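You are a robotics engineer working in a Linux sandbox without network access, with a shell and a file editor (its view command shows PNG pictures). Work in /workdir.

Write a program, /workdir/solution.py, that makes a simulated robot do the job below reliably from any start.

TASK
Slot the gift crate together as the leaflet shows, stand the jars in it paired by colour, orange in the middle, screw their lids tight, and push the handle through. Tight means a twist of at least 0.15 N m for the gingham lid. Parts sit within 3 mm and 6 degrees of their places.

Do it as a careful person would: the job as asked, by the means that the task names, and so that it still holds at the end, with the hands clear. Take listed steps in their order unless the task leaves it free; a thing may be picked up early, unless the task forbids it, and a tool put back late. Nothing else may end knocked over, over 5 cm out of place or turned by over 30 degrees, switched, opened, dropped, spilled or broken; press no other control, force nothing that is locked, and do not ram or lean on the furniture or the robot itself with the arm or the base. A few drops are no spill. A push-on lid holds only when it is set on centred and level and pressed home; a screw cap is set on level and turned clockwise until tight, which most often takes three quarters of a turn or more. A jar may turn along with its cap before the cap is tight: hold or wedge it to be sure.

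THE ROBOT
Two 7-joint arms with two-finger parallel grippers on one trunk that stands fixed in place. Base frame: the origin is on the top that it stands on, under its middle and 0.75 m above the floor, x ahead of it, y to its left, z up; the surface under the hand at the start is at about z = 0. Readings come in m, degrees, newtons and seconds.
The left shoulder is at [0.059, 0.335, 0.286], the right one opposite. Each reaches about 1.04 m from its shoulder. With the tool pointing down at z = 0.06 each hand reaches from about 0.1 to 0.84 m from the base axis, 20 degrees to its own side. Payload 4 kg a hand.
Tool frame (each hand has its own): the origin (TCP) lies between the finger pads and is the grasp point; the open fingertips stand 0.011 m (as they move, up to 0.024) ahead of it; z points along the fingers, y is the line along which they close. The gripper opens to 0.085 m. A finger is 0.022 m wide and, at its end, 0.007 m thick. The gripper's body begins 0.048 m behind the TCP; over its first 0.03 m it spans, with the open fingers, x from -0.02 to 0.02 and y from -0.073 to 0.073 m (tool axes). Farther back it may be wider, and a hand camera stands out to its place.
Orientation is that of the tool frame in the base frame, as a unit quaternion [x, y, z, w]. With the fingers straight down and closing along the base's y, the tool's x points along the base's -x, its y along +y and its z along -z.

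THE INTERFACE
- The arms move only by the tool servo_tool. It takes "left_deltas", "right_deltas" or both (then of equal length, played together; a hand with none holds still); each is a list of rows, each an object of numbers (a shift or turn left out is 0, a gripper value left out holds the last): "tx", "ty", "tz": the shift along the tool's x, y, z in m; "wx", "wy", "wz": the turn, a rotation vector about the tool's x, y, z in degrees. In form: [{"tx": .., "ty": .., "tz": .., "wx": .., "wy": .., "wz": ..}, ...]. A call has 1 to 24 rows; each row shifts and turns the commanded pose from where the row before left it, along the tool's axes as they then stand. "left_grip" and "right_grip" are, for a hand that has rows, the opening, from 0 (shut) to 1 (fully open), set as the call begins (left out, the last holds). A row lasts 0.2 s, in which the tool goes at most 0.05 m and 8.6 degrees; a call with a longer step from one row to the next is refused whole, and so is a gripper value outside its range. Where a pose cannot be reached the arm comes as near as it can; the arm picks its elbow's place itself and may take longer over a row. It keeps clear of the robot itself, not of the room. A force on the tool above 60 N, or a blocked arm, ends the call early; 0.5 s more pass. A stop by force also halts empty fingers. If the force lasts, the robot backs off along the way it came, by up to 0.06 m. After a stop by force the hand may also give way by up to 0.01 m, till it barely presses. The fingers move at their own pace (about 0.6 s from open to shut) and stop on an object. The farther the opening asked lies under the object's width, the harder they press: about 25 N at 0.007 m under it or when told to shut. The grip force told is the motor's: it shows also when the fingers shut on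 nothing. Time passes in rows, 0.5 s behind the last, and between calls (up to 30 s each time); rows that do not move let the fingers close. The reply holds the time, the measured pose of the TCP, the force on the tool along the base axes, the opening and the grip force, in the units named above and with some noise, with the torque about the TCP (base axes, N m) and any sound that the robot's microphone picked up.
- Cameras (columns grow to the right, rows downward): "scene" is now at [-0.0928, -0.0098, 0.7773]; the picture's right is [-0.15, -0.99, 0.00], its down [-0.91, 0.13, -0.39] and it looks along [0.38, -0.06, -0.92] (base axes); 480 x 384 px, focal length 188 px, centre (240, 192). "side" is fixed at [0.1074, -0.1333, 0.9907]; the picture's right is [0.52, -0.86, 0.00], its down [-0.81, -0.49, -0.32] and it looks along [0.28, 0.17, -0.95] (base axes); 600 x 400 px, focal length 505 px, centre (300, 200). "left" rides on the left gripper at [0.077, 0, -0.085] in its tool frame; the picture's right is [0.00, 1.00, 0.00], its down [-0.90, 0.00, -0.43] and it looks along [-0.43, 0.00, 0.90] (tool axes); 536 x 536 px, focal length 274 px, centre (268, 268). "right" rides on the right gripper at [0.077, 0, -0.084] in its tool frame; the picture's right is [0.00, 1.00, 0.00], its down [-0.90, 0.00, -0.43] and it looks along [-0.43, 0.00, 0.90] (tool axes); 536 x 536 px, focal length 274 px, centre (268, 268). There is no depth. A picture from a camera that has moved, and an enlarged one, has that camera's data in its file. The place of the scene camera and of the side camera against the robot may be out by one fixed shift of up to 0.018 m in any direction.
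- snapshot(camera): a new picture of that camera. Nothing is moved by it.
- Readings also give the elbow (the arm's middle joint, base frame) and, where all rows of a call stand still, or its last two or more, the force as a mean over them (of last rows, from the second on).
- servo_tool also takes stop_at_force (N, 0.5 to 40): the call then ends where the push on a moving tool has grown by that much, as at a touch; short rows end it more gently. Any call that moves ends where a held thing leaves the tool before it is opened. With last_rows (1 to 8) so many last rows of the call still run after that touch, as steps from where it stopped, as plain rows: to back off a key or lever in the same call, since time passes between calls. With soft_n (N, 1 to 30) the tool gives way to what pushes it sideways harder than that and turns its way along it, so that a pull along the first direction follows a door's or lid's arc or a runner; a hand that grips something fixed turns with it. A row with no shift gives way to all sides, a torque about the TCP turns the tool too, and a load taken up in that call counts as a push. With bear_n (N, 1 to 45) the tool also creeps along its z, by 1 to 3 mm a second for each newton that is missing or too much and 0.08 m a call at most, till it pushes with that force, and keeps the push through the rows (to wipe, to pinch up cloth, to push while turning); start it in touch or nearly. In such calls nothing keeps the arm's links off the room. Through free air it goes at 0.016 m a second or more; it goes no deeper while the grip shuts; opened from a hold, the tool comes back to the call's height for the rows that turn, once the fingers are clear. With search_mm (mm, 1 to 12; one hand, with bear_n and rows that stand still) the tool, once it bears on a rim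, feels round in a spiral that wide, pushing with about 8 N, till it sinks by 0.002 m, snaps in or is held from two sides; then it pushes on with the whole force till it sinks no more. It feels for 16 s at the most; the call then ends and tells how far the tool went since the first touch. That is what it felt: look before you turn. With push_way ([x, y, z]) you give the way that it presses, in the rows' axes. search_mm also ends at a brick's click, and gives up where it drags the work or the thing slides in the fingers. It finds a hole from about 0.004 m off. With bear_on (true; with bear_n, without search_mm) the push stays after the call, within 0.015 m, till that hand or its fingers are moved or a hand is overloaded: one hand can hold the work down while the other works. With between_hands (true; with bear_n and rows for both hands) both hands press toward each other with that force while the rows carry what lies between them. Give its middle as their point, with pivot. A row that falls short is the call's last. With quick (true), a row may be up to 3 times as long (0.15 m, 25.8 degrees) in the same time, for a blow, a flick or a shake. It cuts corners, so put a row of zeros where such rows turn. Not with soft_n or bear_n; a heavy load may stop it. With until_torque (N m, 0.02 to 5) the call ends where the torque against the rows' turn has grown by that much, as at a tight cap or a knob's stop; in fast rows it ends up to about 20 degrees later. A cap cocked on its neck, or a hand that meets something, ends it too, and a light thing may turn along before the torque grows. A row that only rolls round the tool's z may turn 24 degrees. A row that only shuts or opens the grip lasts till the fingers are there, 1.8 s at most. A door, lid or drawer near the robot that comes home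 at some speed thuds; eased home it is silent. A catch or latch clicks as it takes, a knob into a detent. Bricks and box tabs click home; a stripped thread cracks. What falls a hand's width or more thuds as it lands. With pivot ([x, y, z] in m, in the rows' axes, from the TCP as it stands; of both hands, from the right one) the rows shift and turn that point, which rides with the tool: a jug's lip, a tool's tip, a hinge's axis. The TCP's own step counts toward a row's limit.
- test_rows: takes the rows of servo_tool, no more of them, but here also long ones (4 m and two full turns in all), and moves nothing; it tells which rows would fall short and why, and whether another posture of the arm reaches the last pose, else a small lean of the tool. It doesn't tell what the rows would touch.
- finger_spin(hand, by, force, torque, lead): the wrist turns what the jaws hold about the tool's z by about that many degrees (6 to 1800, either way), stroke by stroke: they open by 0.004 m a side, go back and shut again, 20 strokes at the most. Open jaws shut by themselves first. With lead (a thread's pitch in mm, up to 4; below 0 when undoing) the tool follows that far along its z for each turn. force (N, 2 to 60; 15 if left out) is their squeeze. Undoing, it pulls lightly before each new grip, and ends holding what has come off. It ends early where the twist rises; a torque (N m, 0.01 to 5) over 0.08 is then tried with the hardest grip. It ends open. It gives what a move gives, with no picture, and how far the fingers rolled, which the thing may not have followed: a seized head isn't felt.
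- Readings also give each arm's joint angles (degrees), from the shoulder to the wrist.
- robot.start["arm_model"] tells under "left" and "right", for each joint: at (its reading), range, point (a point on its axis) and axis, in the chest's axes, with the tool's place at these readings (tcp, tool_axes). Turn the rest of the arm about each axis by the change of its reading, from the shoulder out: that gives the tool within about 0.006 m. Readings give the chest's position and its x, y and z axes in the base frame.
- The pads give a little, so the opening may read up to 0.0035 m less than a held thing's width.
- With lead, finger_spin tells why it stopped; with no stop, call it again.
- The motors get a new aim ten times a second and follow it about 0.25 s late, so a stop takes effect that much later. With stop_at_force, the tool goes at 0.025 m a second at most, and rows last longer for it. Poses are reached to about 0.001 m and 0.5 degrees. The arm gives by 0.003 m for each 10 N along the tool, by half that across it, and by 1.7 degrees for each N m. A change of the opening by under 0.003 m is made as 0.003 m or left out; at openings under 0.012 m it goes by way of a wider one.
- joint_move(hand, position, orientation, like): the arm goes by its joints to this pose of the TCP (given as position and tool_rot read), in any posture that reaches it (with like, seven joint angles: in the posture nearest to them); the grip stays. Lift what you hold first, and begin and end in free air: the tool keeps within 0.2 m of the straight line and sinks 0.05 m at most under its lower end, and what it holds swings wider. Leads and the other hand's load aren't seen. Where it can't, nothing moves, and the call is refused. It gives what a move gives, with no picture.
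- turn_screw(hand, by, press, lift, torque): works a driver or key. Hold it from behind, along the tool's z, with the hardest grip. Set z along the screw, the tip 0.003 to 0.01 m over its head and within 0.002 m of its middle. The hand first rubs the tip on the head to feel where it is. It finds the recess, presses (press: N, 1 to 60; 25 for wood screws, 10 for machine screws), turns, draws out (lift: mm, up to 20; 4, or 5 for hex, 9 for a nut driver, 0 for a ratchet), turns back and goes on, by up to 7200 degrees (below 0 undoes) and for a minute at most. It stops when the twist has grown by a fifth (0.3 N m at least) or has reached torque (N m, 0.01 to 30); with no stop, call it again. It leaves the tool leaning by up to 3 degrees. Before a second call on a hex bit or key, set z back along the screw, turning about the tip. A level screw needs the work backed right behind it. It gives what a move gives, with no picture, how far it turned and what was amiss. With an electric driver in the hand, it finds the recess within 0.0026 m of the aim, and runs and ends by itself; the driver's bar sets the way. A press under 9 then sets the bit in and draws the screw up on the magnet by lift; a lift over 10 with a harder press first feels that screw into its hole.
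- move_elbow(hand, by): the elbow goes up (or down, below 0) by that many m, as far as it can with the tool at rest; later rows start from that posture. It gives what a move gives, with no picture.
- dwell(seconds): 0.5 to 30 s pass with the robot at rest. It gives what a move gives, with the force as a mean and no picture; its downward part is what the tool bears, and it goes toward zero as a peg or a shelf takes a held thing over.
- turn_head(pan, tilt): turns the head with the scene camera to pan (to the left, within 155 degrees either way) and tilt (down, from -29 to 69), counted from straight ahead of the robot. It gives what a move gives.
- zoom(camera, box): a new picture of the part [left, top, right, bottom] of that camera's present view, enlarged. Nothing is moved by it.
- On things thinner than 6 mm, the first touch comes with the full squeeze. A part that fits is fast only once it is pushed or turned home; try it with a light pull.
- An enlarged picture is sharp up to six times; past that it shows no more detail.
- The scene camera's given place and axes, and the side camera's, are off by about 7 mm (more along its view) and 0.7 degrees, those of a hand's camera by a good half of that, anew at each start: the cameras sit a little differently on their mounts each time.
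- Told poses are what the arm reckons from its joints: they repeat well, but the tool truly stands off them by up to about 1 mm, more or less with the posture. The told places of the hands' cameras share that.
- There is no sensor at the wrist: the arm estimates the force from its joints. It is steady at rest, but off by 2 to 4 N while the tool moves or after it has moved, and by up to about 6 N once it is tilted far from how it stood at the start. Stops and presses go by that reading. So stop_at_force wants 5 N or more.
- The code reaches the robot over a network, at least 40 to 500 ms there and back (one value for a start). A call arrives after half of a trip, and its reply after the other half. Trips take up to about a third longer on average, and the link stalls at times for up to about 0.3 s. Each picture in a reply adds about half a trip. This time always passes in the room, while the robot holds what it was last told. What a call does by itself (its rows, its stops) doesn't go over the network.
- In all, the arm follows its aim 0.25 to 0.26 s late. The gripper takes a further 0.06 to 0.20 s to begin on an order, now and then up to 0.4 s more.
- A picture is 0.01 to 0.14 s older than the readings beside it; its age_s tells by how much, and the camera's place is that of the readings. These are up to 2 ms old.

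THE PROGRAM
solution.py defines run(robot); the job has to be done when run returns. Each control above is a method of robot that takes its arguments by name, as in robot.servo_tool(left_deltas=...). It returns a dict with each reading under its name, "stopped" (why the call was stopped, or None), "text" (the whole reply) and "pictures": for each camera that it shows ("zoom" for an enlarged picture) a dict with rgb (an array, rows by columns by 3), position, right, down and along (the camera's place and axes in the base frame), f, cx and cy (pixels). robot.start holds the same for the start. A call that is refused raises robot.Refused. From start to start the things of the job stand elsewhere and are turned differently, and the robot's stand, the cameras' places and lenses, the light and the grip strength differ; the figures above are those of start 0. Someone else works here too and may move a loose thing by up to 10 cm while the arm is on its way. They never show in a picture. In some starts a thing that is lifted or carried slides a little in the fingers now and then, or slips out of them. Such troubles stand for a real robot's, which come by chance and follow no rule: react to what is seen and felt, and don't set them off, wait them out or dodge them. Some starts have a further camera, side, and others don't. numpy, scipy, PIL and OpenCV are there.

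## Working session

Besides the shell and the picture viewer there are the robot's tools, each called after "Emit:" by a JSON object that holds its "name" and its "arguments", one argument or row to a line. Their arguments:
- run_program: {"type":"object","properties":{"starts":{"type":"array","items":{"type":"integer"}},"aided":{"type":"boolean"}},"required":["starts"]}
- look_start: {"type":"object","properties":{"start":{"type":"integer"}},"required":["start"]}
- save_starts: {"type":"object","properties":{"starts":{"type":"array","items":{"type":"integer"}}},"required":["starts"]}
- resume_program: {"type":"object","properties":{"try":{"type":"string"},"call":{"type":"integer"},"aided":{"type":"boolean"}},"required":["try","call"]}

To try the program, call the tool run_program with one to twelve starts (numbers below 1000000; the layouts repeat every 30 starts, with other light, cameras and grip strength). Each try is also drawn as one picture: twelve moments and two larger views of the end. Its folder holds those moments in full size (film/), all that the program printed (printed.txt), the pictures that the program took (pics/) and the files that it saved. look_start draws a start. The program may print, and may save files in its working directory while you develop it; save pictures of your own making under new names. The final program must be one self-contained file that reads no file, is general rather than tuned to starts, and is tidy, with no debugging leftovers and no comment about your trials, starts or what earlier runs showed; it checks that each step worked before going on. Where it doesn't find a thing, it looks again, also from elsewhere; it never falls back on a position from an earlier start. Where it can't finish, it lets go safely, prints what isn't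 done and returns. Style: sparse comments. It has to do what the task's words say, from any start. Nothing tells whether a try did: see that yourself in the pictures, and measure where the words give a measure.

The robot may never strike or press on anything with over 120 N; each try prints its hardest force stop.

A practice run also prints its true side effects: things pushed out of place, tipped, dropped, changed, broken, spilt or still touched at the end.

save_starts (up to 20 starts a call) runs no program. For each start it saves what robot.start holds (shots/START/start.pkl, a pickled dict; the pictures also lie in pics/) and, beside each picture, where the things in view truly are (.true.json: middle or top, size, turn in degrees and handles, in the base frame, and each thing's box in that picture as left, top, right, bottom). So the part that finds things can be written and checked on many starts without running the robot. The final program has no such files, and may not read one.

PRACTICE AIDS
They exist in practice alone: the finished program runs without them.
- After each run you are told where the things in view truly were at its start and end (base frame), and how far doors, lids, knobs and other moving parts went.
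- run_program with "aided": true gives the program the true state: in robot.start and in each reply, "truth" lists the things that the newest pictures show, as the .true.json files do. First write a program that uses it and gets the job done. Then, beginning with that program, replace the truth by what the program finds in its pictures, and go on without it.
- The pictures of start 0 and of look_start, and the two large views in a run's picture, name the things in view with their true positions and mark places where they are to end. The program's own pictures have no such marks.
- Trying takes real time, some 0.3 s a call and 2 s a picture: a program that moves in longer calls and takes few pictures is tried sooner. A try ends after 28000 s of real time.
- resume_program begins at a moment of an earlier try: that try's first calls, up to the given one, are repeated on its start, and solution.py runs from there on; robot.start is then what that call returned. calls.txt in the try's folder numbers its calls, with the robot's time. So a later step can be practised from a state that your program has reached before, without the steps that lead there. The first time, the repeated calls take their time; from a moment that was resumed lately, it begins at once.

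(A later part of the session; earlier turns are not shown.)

```bash
cd /workdir; grep -E "final|TROUBLE" runs/039_start132/log.txt | cut -c1-130; awk '/=== step 13/,/=== step 15/' runs/039_start132/log.txt | grep -E "=== step|jar jar|lowered|skew|twist [-0-9.]+$|TROUBLE|placed|lid on" | grep -v " stroke " | cut -c1-130; echo; for r in runs/039_*; do echo $r $(grep -E " lowered [-0-9]" $r/log.txt | tail -n +14 | awk '{printf "%.1f ", $4}'); done
```

```text
727 1210 TROUBLE the lid was not gripped
955 1553 final 0.69 end [340.3 -84.2  72. ] y0.16 tilt 0.0
955 1553 final 0.65 end [340.6  84.9  72. ] y-0.19 tilt 0.0
955 1553 final 0.92 side [284.5   0.   40. ] y89.65 tilt 0.0
955 1553 final 0.88 side [396.9   0.   40. ] y89.83 tilt 0.0
955 1553 final 0.75 long divider [340.9   0.3  36. ] y90.63 tilt 0.0
955 1553 final 0.78 short divider [341.  -27.5  36. ] y-1.41 tilt 0.0
955 1553 final 0.73 short divider [337.8  28.6  36. ] y1.32 tilt 0.0
955 1553 final 0.81 lid [370.2  57.2  70. ] y-15.77 tilt 0.6
955 1553 final 0.84 lid [311.6  57.4  70.1] y89.03 tilt 0.7
955 1553 final 0.87 lid [369.3   3.1  70.1] y-100.55 tilt 0.6
955 1553 final 0.93 lid [313.3   1.6  70.2] y-89.44 tilt 0.8
955 1553 final 0.84 lid [370.3 -54.9  70.2] y90.87 tilt 0.3
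955 1553 final 0.78 lid [311.8 -55.3  70. ] y-163.76 tilt 0.2
955 1553 final 0.82 handle [340.2   0.1 119.8] y-90.35 tilt 89.8
969 1586 final 0.80 lid [370.1  57.3  69.8] y-15.77 tilt 0.1
434 750 === step 13 cherry lid real 1099
455 792 jar jar [367.9  56.6  46.9] y0.48 tilt 0.1
457 797 lowered -0.8517
457 797 lowered lid [367.1  56.5  72.6] y165.05 tilt 0.4
462 800 placed 0.83 lid [367.4  56.7  72. ] y165.11 tilt 0.5
464 802 lid on 0.79 lid [367.2  56.9  72.2] y165.10 tilt 0.6
502 853 twist 0.26
506 857 twist 0.06
510 861 twist 0.45
516 867 lid on 0.78 lid [365.6  55.4  69.6] y-14.10 tilt 0.3
516 867 jar skew 1.0 (0.9931 3.975) 1.03
516 867 skewed jar [365.6  55.4  47. ] y0.80 tilt 0.0
516 867 === step 14 cherry lid real 1208
537 913 jar jar [311.4  56.1  46.9] y91.73 tilt 0.1
539 918 lowered -0.8629
539 918 lowered lid [310.7  55.1  72.6] y-90.10 tilt 0.1
544 921 placed 0.77 lid [310.5  55.4  72.8] y-90.01 tilt 0.4
546 925 lid on 0.85 lid [310.8  55.3  72.5] y-90.22 tilt 0.7
574 964 twist 0.29
578 969 twist 0.32
584 975 lid on 0.82 lid [310.4  59.   70.2] y89.25 tilt 0.2
584 975 jar skew -0.4 (0.5746 -0.5746) -0.3846
584 975 skewed jar [310.1  55.4  46.9] y-0.27 tilt 0.2
584 975 === step 15 apricot lid real 1324

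runs/039_start130 -0.4 -0.5 0.1 -0.4 -0.5 0.1
runs/039_start132 -0.9 -0.9 -0.6 -0.7 -0.6 -0.3
runs/039_start134 -0.2 -0.6 -1.0 -0.5 -1.1 -1.4
runs/039_start135 0.2 1.1 -0.3 -0.3 -0.3 -0.4
runs/039_start136 -0.3 -0.7 -0.1 -0.4 -0.8 -0.2
runs/039_start137 0.2 -0.2 0.3 -0.5 0.2 0.0
runs/039_start138 0.5 0.7 0.6 0.3 0.6 0.1
runs/039_start139 -0.1 0.1 -0.1 -0.5 -0.7 -0.5
runs/039_start140 -0.7 -0.4 -0.5 -0.5 -0.5 -0.7
runs/039_start141 -0.4 -0.8 0.0 -0.0 0.6 0.0
runs/039_start142 -0.3 -0.2 -0.6 -0.5 -0.4 -0.2
runs/039_start143 -0.5 -0.2 0.1 0.1 0.1 0.3
```

View /workdir/runs/039_start132/film.png

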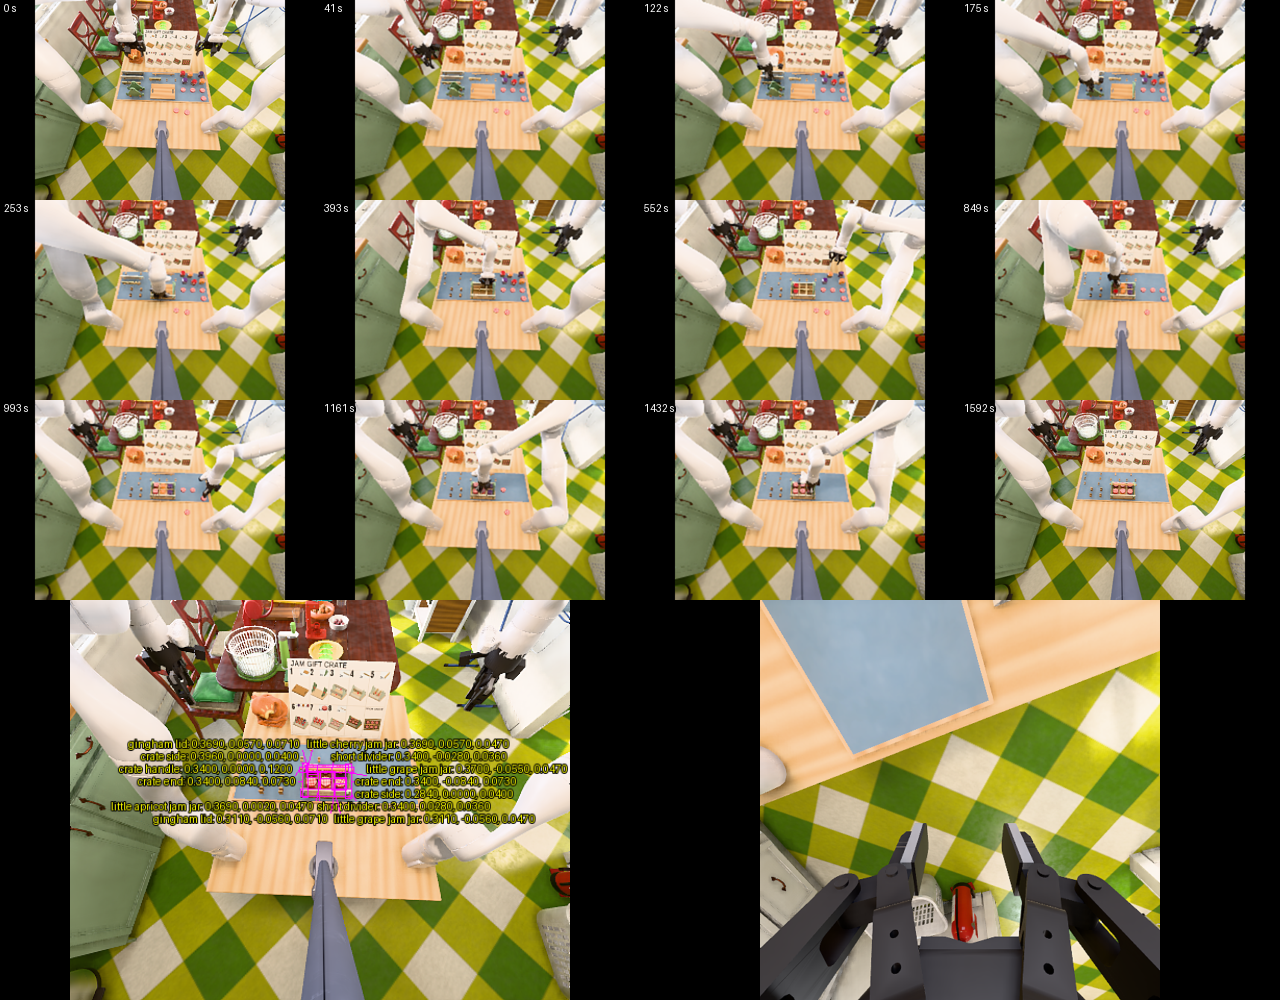

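```bash
cd /workdir && wc -l src/* solution.py && ls runs | tail -20 && cat tools/build.py tools/ed.py
```

```text
   433 src/a_geom.py
   199 src/b_fit.py
    51 src/base0.py
   553 src/c_find.py
   184 src/d_arm.py
    81 src/dev_motion.py
   196 src/e_plan.py
   959 src/f_job.py
    18 src/run_hand.py
    26 src/run_survey.py
   118 src/z_debug.py
  2646 solution.py
  5464 total
037_start125
037_start126
037_start127
037_start128
037_start129
037_start131
037_start133
038_start123
039_start130
039_start132
039_start134
039_start135
039_start136
039_start137
039_start138
039_start139
039_start140
039_start141
039_start142
039_start143
"""build.py dev [resume state file] | final"""
import sys, glob, re, os
text=''.join(open(f).read() for f in sorted(glob.glob('/workdir/src/[a-y]_*.py')))
if sys.argv[1]=='dev':
    text+=open('/workdir/src/z_debug.py').read()+'RESUME = %r\n'%(('/workdir/'+sys.argv[2]) if len(sys.argv)>2 else None)
    text+='DROP = %s\nGATHER = %s\nSEED = %s\n'%(os.environ.get('DROP','{}'),os.environ.get('GATHER','0'),os.environ.get('SEED','0'))
else:
    lines=[l for l in text.split('\n') if not l.endswith('# dbg')]
    text='\n'.join(l[4:-len('  # dedent')] if l.endswith('# dedent') else l for l in lines)
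compile(text,'solution.py','exec')
open('/workdir/solution.py','w').write(text); print(len(text.split('\n')),'lines')
def sub(f,a,b,n=1):
    f='/workdir/src/'+f
    s=open(f).read(); assert s.count(a)>=1,(f,a); assert n==0 or s.count(a)==1,('many',f,a); open(f,'w').write(s.replace(a,b))
```

```bash
cd /workdir && cat src/f_job.py | head -520
```

```text
# ---------------------------------------------------------------- the job

class Step:
    """A part's seat in the crate's frame and the way there: offsets x, y, z in mm and a yaw. The first is for looking."""

    def __init__(self, name, model, place, yaw=0, via=(), jam=None, under=None):
        self.name, self.model, self.via, self.jam, self.under = name, model, np.array(via, float), jam, under
        self.seat = pose(np.multiply(place, MM), rot('z', yaw))
        self.thing, self.done = None, False
        # For a lid: degrees turned clockwise in all, and back again since it got tight.
        self.turned, self.eased = 0.0, None


def leaflet_steps():
    cells = [(x, y, jam) for y, jam in ((56, 'cherry'), (0, 'apricot'), (-56, 'grape')) for x in (28, -28)]
    jars = [Step(jam + ' jar', JAR, (x, y, 47), 0, [(0, -y / 5, 64, 0), (0, 0, 58, 0)], jam) for x, y, jam in cells]
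    return [*(Step('end', END, (0, y, 73), 0, [(0, 0, 28, 0)]) for y in (-84, 84)),
            *(Step('side', SIDE, (x, 0, 40), 90, [(0, 0, 50, 0)]) for x in (-56, 56)),
            Step('long divider', LONG, (0, 0, 36), 90, [(0, 0, 52, 35), (0, 0, 42, 22), (0, 0, 6, 20), (0, 0, 6, 0)]),
            *(Step('short divider', SHORT, (0, y, 36), 0, [(0, 0, 50, 0)]) for y in (-28, 28)),
            *jars,
            *(Step(jam + ' lid', LID, (x, y, 73.5), 0, [(0, -y / 5, 35, 0), (0, 0, 14, 0)], under=jar)
              for (x, y, jam), jar in zip(cells, jars)),
            Step('handle', HANDLE, (0, 0, 121))]


class Lowering:
    """A hand that brings the held part over its seat, looks, and sets it in."""

    def __init__(self, job, arm, step, seat):
        self.job, self.room, self.arm, self.part, self.step, self.seat = job, job.room, arm, arm.held, step, seat

    def stance(self, x, y, z, yaw=0):
        goal = self.room.frame @ shifted(self.seat, np.array([x, y, z]) * MM, rot('z', yaw))
        return self.arm.stance_for(goal @ inverse(self.arm.in_hand))

    def above(self, rise, turn=0):
        return self.stance(*self.step.via[0] + [0, 0, rise, turn])

    def look(self, rise, turn=0, doubt=False):
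        self.job.travel(self.arm, self.above(rise, turn))
        view = self.arm.look()
        doubt |= not self.job.check_grip(self.arm, view)
        self.job.find_crate(view)
        if doubt and self.part.model is not LID:
            self.job.sight(self.arm, view)
        return view

    def press(self, *path):
        """Go along a path till the part bears. Returns how many mm too high it stops."""
        self.arm.feel(*path, force=5.5 if self.part.model is LID else 8)
        trace('lowered', (self.part.place[2] - (self.room.frame @ self.seat)[2, 3]) / MM); compare('lowered', self.part)  # dbg
        return (self.part.place[2] - (self.room.frame @ self.seat)[2, 3]) / MM

    def descend(self, x, y):
        path = [self.stance(*offset + [x, y, 0, 0]) for offset in self.step.via]
        self.arm.move(path[0], path[0], step=0.01)
        return path, self.press(*path[1:], self.stance(x, y, -2.5))

    def give_up(self, path):
        self.arm.move(*[stance for stance in path[::-1] if stance[2] > self.arm.stance[2]] or [path[0]], step=0.01)

    def set_part(self):
        """Where the part catches, look again and try beside."""
        for attempt, (x, y) in enumerate(((0, 0), (0, 0), (1.5, 0), (-1.5, 0), (0, 1.5), (0, -1.5))):
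            self.look(30, doubt=attempt > 0 or self.part.model is not JAR)
            self.look(0)
            path, high = self.descend(x, y)
            if high < (9 if self.part.model is JAR else 4):
                return
            self.give_up(path)
        raise Trouble(f'the {self.part.model.name} catches')

    def find_neck(self):
        """Measure the jar from several sides: from one, the foot of its neck can pass for the top."""
        turns = [turn for turn in (-65, 65, -125, 125) if self.job.is_free(self.arm, self.above(55, turn), 0.012)]
        views = [self.look(55, turn) for turn in (*turns[:2], 0)]
        self.look(0)
        jar = self.step.under.thing
        self.room.locate_jar(jar, views)
        compare('jar', jar)  # dbg
        self.seat[:2, 3] = jar.seat[:2, 3]

    def set_lid(self):
        """Feel for the neck from just above its rim. A lid that rests on the rim tips in the fingers, away from the neck."""
        arm, aim, lowest = self.arm, np.zeros(3), 4.5
        round_about = iter([*ring(1.6, 0, 6)[[1, 4, 2, 5, 0, 3]], *ring(3.1, 0, 8)])
        self.find_neck()
        path, high = self.descend(0, 0)
        for _ in range(14):
            seen = self.job.check_grip(arm, arm.look(free=False))
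            lean = self.room.frame[:3, :3].T @ self.part.T[:3, 2] * [1, 1, 0]
            tilt = angle_between(self.part.T[:3, 2], UP)
            if tilt < 3.5 and high < 1.5 and (seen or high < 0.9):
                return
            if tilt < 3.5 and high < lowest - 0.3:
                lowest, high = high, self.press(arm.stance - np.r_[UP * (high + 2.5) * MM, 0, 0, 0])
                continue
            aim, lowest = next(round_about) if tilt < 3.5 else aim - 1.6 * unit(lean), 4.5
            if high > 7.5 or tilt > 16 or self.job.clearance(arm, self.stance(*aim), but=[self.part, self.step.under.thing]) < 0.3 * MM:
                break
            arm.move(arm.stance + np.r_[UP * (9 - high) * MM, 0, 0, 0], *[self.stance(*aim + 9 * UP)] * 2, step=0.004)
            high = self.press(self.stance(*aim - 2.5 * UP))
        self.give_up(path)
        raise Trouble('the lid catches')


class Strokes:
    """A hand that turns a lid on its jar, stroke by stroke between two yaws, and follows the lid by its checks."""

    def __init__(self, room, arm, step, low, high):
        self.room, self.arm, self.step, self.lid, self.low, self.high = room, arm, step, step.thing, low, high

    def above(self, yaw, rise):
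        return np.r_[self.lid.place + UP * (tip_reach(LID_WIDTH) + rise), yaw, 0, 0]

    def rise(self, angle):
        """How the lid moves along the thread when it turns anticlockwise by an angle."""
        turned = self.step.turned
        return UP * LEAD / 360 * (min(turned, THREAD) - min(turned - angle, THREAD)) * (self.step.eased is None)

    def follow(self, expected):
        """See how far the lid has turned."""
        view, near = self.arm.look(free=False), self.room.nearby(LID, self.lid.T, [self.lid])
        angle = weave(view, self.lid.T @ pose(R=rot('z', expected)), near)
        if angle is None or not -3.5 * MM < self.arm.opening - LID_WIDTH < 2 * MM:
            raise Trouble('the lid is not between the fingers')
        went = expected + angle
        self.lid.seat = shifted(self.lid.seat, self.rise(went), rot('z', went))
        self.lid.T, self.step.turned = self.room.frame @ self.lid.seat, self.step.turned - went
        if self.step.eased is not None:
            self.step.eased += went
        return went

    def take_hold(self, yaw):
        self.arm.move(self.above(yaw, 0.045), self.above(yaw, 0.02), step=0.02, opening=LID_WIDTH + 0.009)
        if self.arm.feel(self.above(yaw, 0)) and self.arm.tool[2, 3] > self.above(yaw, 1 * MM)[2]:
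            raise Trouble('the fingers do not get round the lid')
        self.arm.shut()

    def leave(self):
        self.arm.let_go(LID_RELEASE)
        self.arm.move(*[self.arm.backed(0.045)] * 3, step=0.02)

    def stroke(self, by):
        """Turn anticlockwise by so many degrees at most. Returns how far the fingers and the lid went."""
        arm = self.arm
        first, last = (self.low, self.high) if by > 0 else (self.high, self.low)
        if abs(last - arm.stance[3]) < min(abs(by), 6):
            arm.let_go(LID_RELEASE)
            arm.move(*[np.r_[arm.stance[:3], first, 0, 0]] * 2)
            arm.shut()
        by = np.sign(by) * min(abs(by), abs(last - arm.stance[3]))
        arm.move(*[arm.stance + np.r_[self.rise(by), by, 0, 0]] * 3, turn=5)
        went = self.follow(by / 2)
        trace('stroke', by, went, self.step.turned, arm.opening, 'twist', arm.twist); compare('stroke', self.lid)  # dbg
        return by, went

    def turn(self, by):
        for _ in range(12):
            by -= self.stroke(by)[1]
            if abs(by) < 2:
                return

    def twist(self):
        """The twist on the lid, measured as what the reading loses when the fingers open."""
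        holding = self.arm.twist
        self.arm.let_go(LID_RELEASE)
        twist = holding - self.arm.twist
        trace('twist', twist)  # dbg
        self.arm.shut()
        return twist

    def screw(self):
        """Turn clockwise, near the end in short turns, till the twist is well over what counts as tight."""
        step, lag, twists = self.step, 0.0, [0.0]
        for _ in range(45):
            moved, went = self.stroke(-7 if lag else -max(THREAD + 19 - step.turned, 7))
            lag = lag + went - moved if went - moved > 2.5 else 0.0
            if lag > 4 or step.turned > THREAD + 22:
                twists.append(self.twist())
            if np.mean(twists[-2:]) > TIGHT + 0.06 or lag > 24:
                break
        else:
            raise Trouble('the lid does not get tight')
        if step.turned < THREAD - 30:
            self.turn(step.turned + 30)
            self.arm.move(self.arm.backed(5 * MM), step=0.005)
            self.arm.feel(self.arm.backed(-7 * MM), force=5.5)
            step.turned, self.lid.seat[2, 3] = 0.0, step.seat[2, 3]
            raise Trouble('the lid was cocked on its neck')
        if max(twists) < TIGHT + 0.02:
            raise Trouble('the fingers slip before the lid is tight')
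        step.eased = 0.0


class Threading:
    """A hand that holds the handle by one end and feeds it through both holes, while the other hand sights its tip."""

    def __init__(self, job, arm, seat):
        self.job, self.room, self.arm, self.handle, self.seat = job, job.room, arm, arm.held, seat
        self.tip = np.array([0, 0, -np.sign(arm.grasp.G[2, 3]) * HANDLE.height / 2])
        self.way = unit(seat[:3, :3] @ self.tip)
        self.near, self.far = sorted((step.thing for step in job.steps if step.model is END), key=lambda end: end.seat[:3, 3] @ self.way)

    def stance(self, short, rise=0.0):
        return self.arm.stance_for(self.room.frame @ shifted(self.seat, UP * rise - self.way * short) @ inverse(self.arm.in_hand))

    def depth(self, end):
        """How far the tip is past the face by which it enters an end."""
        return (apply(self.handle.T, self.tip) - end.place) @ self.room.frame[:3, :3] @ self.way + END.thickness / 2

    def ahead(self, distance):
        return self.arm.stance + np.r_[unit(self.handle.T[:3, :3] @ self.tip) * distance, 0, 0, 0]

    def hole_in(self, view, end):
        T, score = best_fit(END, end.T, [view], (3, 3, 3, 2, 0.5, 0.5), self.room.others(end), end.T[:3, :3], 0.7)
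        trace('end', score, (apply(T, END.hole) - apply(end.T, END.hole)) * 1000)  # dbg
        if score < 0.45:
            raise Trouble('the crate\'s end is not to be seen')
        return apply(T, END.hole)

    def watch(self, end, turn=0):
        """Bring the free hand over an end, on the side of it that is nearer or, with a turn, on the other."""
        free = self.arm.other
        yaws = sorted(heading(self.room.frame[:3, 0]) + np.array([0, 180]), key=lambda yaw: abs(wrap(yaw - free.stance[3] - turn)))
        return self.job.view_of(free, apply(end.T, END.hole), yaws, 0.19, -5, -8)

    def sight(self, end):
        """Note how the handle lies against this end's hole, as seen from both sides."""
        views = []
        for turn in (0, 180):
            view = self.watch(end, turn)
            view.move(pose(apply(end.T, END.hole) - self.hole_in(view, end)))
            views.append(view)
        before = self.handle.T
        T, score = best_fit(HANDLE, before, views, (2, 2, 3, 1.6, 1.6, 0), self.room.others(self.handle), before[:3, :3], 0.7)
        trace('tip', score, (apply(T, self.tip) - apply(before, self.tip)) * 1000); compare('handle', Thing(HANDLE, T))  # dbg
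        if score < 0.4:
            raise Trouble('the handle is not to be seen')
        self.handle.T, self.arm.in_hand = T, inverse(self.arm.tool) @ T

    def aim_at(self, end):
        """Set the tip before the hole; for the far one by swinging the handle about the near one."""
        for _ in range(4):
            self.sight(end)
            tip, pivot, hole = apply(self.handle.T, self.tip), apply(self.near.T, END.hole), apply(end.T, END.hole)
            if end is self.near:
                goal, miss = self.stance(0.18), np.cross(hole - tip, self.room.frame[:3, 1])
            else:
                turn = np.cross(unit(tip - pivot), unit(hole - pivot))
                goal = self.arm.stance_for(pose(pivot, spin(turn)) @ pose(-pivot) @ frame_of(self.ahead(-3.5 * MM - self.depth(end))))
                miss = turn * 0.16
            self.arm.move(goal, goal, goal, step=0.005)
            trace('miss', miss * 1000, self.depth(end))  # dbg
            if np.linalg.norm(miss) < 1 * MM:
                return

    def enter(self, end):
        """Push the tip through an end. If it catches, the force rises or the end gives way."""
        for _ in range(4):
            self.aim_at(end)
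            before = self.hole_in(self.arm.other.look(), end)
            caught = self.arm.feel(self.ahead(12 * MM - self.depth(end)), force=6)
            view = self.arm.other.look()
            self.job.find_crate(view)
            pushed = np.linalg.norm(self.hole_in(view, end) - before)
            trace('entered', caught, pushed, self.depth(end)); compare('entered', self.handle)  # dbg
            if pushed < 3 * MM and (not caught or self.depth(end) > 9 * MM):
                return
            self.arm.move(self.ahead(-8 * MM - self.depth(end)), step=0.005)
        raise Trouble('the handle catches')

    def pass_holes(self):
        self.job.find_crate(self.watch(self.near))
        if self.depth(self.near) < 9 * MM:
            self.enter(self.near)
        if self.depth(self.far) < 9 * MM:
            self.watch(self.far)
            if self.arm.feel(self.ahead(-8 * MM - self.depth(self.far)), force=10):
                raise Trouble('the handle sticks')
            self.enter(self.far)
        self.job.park(self.arm.other)

    def draw_out(self):
        """Take the handle out again. If it has left the fingers, it stays in the near hole."""
        free = self.arm.other
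        free.attempt(free.backed(0.06))
        if self.arm.holds():
            self.arm.attempt(self.ahead(-max(self.depth(self.near) + 0.02, 0)), step=0.01)
        if not self.arm.holds() and self.room.threaded(self.handle):
            self.arm.let_go(self.arm.grasp.entry)
        self.job.park(free)


class Job:
    def __init__(self, robot):
        self.robot = robot
        self.arms = left, right = Arm(robot, 'left'), Arm(robot, 'right')
        left.other, right.other = right, left
        self.steps, self.room, self.lost, self.searches = leaflet_steps(), None, None, 0
        self.failures, self.offers = [], []

    def work(self):
        if not restore(self):  # dbg
            self.get_bearings()  # dedent
        for step in self.steps:
            if step.done: continue  # dbg
            checkpoint(self, step)  # dbg
            self.carry_out(step)
        checkpoint(self, None)  # dbg
        self.inspect()

    # Moving about

    def clearance(self, arm, stance, opening=None, but=()):
        tool = frame_of(stance)
        moving = [(hand(arm.opening if opening is None else opening), tool)]
        moving += [(arm.held.model, tool @ arm.in_hand)] if arm.held and arm.held not in but else []
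        around = self.room.others(arm.held, *but) + [(thing.model, thing.T) for thing in self.room.fixtures]
        around.append((hand(arm.other.opening), arm.other.tool))
        return min(gap(*one, *other, 0.02) for one in moving for other in around)

    def travel(self, arm, goal, opening=None):
        """Go to a stance, by way of the parking place if the arm has to be unwound."""
        why = None if arm.wound_up(goal) else arm.attempt(*self.route(arm, goal, opening), opening=opening)
        if arm.wound_up(arm.park if why == 'out of reach' else goal):
            arm.attempt(*self.route(arm, arm.park, opening), opening=opening)
            arm.unwind()
            why = arm.attempt(*self.route(arm, goal, opening))
        if why == 'out of reach':
            arm.raise_elbow()
            why = arm.attempt(*self.route(arm, goal, opening))
        arm.check(why)

    def route(self, arm, goal, opening):
        """The way to a stance, as high up as it takes to pass everything."""
        start, widest = arm.stance, max(arm.opening, opening or 0)

        def through(stances):
            stances = arm.line(stances, 0.04, 8.4)[1:-1]
            return arm.line([*(arm.eased(stance) if min(np.abs(stance - end)[:3].max() for end in (start, goal)) > 0.02 else stance
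                               for stance in stances), goal], 0.04, 8.4)[1:]

        path = through(arm.arc(start, goal))
        if self.room:
            need = max(0.9 * min(self.clearance(arm, stance, widest) for stance in (start, goal)), 6 * MM)
            for height in np.arange(max(start[2], goal[2]), 0.42, 0.025):
                if all(self.clearance(arm, stance, widest) > need for stance in path):
                    break
                up, over = (np.r_[stance[:2], height, stance[3:]] for stance in (start, goal))
                path = through([up, up, *arm.arc(up, over), over, goal])
        return [*path, goal]

    def park(self, arm):
        if not arm.parked():
            self.travel(arm, arm.park)

    def hover(self, arm, goal, opening):
        """The nearest free stance from which the hand can go straight to the goal."""
        stances = [arm.backed(distance, goal) for distance in np.arange(0.06, 0.2, 0.015)]
        return next((stance for stance in stances if self.clearance(arm, stance, opening) > 0.012), stances[-1])

    def is_free(self, arm, stance, margin):
        return arm.reaches(stance) and not arm.cramped(stance) and (not self.room or self.clearance(arm, stance) > margin)

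    def vantage(self, arm, target, yaws, distance=0.2, pitch=0, high=15):
        for lean, extra in ((0, 0), (0, 0.04), (20, 0), (0, 0.08), (-15, 0.04), (20, 0.08), (0, 0.14), (35, 0.08)):
            for yaw in yaws:
                stance = arm.aim(target, distance + extra, yaw, pitch + lean, high)
                if self.is_free(arm, stance, 0.018):
                    return stance
        return None

    def view_of(self, arm, target, yaws, distance=0.2, pitch=0, high=15):
        stance = self.vantage(arm, target, yaws, distance, pitch, high)
        if stance is None:
            raise Trouble('no place to look from')
        self.travel(arm, stance)
        return arm.look()

    # Looking round

    def get_bearings(self):
        for arm in self.arms:
            self.travel(arm, arm.park, 0.085)
        views, base = [], self.spot_base()
        for arm in self.arms:
            self.park(arm.other)
            own = []
            for turn in (0, 35):
                for yaw, pitch, beside in ((10, 0, -0.09), (10, 0, 0.09), (90, 0, 0), (170, 15, 0.09), (170, -15, -0.09), (250, 0, 0)):
                    yaw = arm.side * (yaw - turn)
                    own.append(self.view_of(arm, base[:3, 3] + rot('z', yaw)[:, 1] * beside * arm.side, [yaw], 0.28, pitch))
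                found, score = calibrate(own, base)
                trace('calibrated', arm.name, score, found[:3, 3], arm.mount.error[:3, 3])  # dbg
                if score > 0.7:
                    break
                base = self.spot_base(arm)
            else:
                raise Trouble(f'the {arm.name} camera could not be calibrated')
            base = found
            views += own + self.scan(arm, base[:3, 3], 0)
        self.room = Room(views, base)
        self.take_stock(views)

    def spot_base(self, arm=None):
        arm = arm or self.arms[0]
        for x, y, yaw in ((0.32, 0, 90), (0.32, 0, 180), (0.42, 0.1, 10), (0.3, -0.1, 140)):
            view = self.view_of(arm, np.array([x, y, MAT]), [arm.side * yaw], 0.34)
            base, score = find_base(view, (x, y), (0.25, 0.25))
            if score > 0.65:
                return base
        raise Trouble('the crate\'s base is not to be seen')

    def scan(self, arm, middle, turn):
        """Pictures of this arm's half of the table."""
        sights = ((0.19, 0.08, 200, 0), (0.16, 0.25, 180, 10), (-0.04, 0.27, 180, -5), (0.08, 0.27, 90, 10), (0.02, 0.3, 20, -10))
        views = []
        for x, y, yaw, pitch in sights:
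            stance = arm.eased(arm.aim(np.array([middle[0] + x, middle[1] + y * arm.side, MAT]), 0.34, (yaw + turn) * arm.side, pitch))
            if arm.reaches(stance):
                self.travel(arm, stance, 0.085)
                views.append(arm.look())
        return views

    def take_stock(self, views, tumbled=()):
        """Add the things that the room lacks, also any that lie askew near the given places. Returns doubtful finds."""
        kinds, doubts = [END, SIDE, HANDLE, LONG, SHORT, JAR, LID], []
        for thorough, (rank, model) in product((False, True), enumerate(kinds)):
            missing = sum(step.model is model for step in self.steps) - sum(thing.model is model for thing in self.room.things)
            if missing and not (thorough and model in (END, JAR, LID)):
                # A part of a long plate can pass for a shorter one.
                shorter = [thing for thing in self.room.things if thing.seat is None and thing.model in kinds[rank + 1:5]]
                found = self.room.search(model, views, missing, but=shorter, thorough=thorough)
                for place in () if thorough else tumbled:
                    found = distinct(found + self.room.rummage(model, views, place), [], 0.3, missing + 2)
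                trace('found', model.name, [(t.jam, t.place.round(3), round(t.score, 2), round(angle_between(t.T[:3, 2], UP))) for t in found]) if len(tumbled) else 0  # dbg
                sure = [thing for thing in found[:missing] if thing.score > SURE]
                doubts = [thing for thing in doubts if thing.model is not model] + found[len(sure):]
                self.room.things = [thing for thing in self.room.things if thing not in shorter or not any(map(thing.overlaps, sure))] + sure
        trace('stock', [(t.model.name, t.jam, t.place.round(3), round(t.score, 2)) for t in self.room.things if t.seat is None])  # dbg
        return doubts

    def look_about(self, place, turn, distance=0.28, slanted=False):
        """Pictures of a place from several sides."""
        arm = self.arms[int(place[1] < 0)]
        self.park(arm.other)
        target = np.r_[place[:2], MAT]
        sights = [(arm.side * (yaw + turn), 0) for yaw in (30, 120, 210)]
        sights += [(heading(target - arm.shoulder) + arm.side * (yaw + turn / 3), -20) for yaw in (290, 205, 115, 30)] * slanted
        stances = [self.vantage(arm, target, [yaw], distance, pitch) for yaw, pitch in sights]
        views = []
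        for stance in (stance for stance in stances if stance is not None):
            self.travel(arm, stance, 0.085)
            views.append(arm.look())
        return views

    def recount(self, place, turn, distance=0.28):
        """Look all round a place where something fell or went missing; what lay there may have been knocked aside."""
        views = self.look_about(place, turn, distance, slanted=True)
        if len(views) < 2:
            return []
        for thing in list(self.room.things):
            if thing.seat is None and np.linalg.norm((thing.place - place)[:2]) < 0.15:
                self.room.track(thing, views)
        known = list(self.room.things)
        doubts = self.take_stock(views, [place])
        for thing in self.room.things:
            thing.tries -= thing not in known
        return doubts

    def find(self, step):
        """The loose things that suit a step; looks for one that was lost, and all over the table if none is known."""
        def suited():
            return [thing for thing in self.room.things if thing.model is step.model and thing.jam == step.jam and thing.seat is None]

        def follow_up(doubts):
            for doubt in [doubt for doubt in doubts if doubt.model is step.model][:2]:
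                if not suited():
                    self.recount(doubt.place, turn + 25, 0.23)

        turn = (0, 45, -45, 20)[self.searches % 4]
        if self.lost is not None:
            place, self.lost, self.searches = self.lost, None, self.searches + 1
            follow_up(self.recount(place, turn))
        if not suited():
            self.searches += 1
            views = self.look_about(self.room.frame[:3, 3], turn)
            for arm in self.arms:
                self.park(arm.other)
                views += self.scan(arm, self.room.frame[:3, 3], turn)
            follow_up(self.take_stock(views, box((-0.13, 0.13), (-0.29, 0, 0.29), (0,)) + np.r_[self.room.centre, 0]))
        if not suited():
            raise Trouble(f'no {step.name} is to be found')
        return suited()

    def find_crate(self, view):
        if not self.room.track_crate([view]):
            raise Trouble('the crate is not where it was')

    # Taking

    def goals(self, step):
        if step.model is HANDLE:
            return [self.room.frame @ step.seat @ pose([0, -way * 0.007, 0], rot('z', -90 * way) @ rot('y', -90)) @ pose(R=turn)
                    for way in (1, -1) for turn in (np.eye(3), rot('x', 180))]
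        return [self.room.frame @ step.seat @ pose(R=turn) for turn in step.model.turns]

    def plan(self, step, thing, views=(), before=None):
        for _ in range(6):
            arm, grasp = Planner(self.room, thing, self.goals(step), views, self.failures, before).choose(self.arms)
            self.park(arm.other)
            goal = arm.stance_for(thing.T @ grasp.G)
            hover = self.hover(arm, goal, grasp.entry)
            if arm.can_follow([*self.route(arm, hover, grasp.entry), goal]):
                return arm, grasp, hover
            self.failures.append((arm, frame_of(goal)))
```

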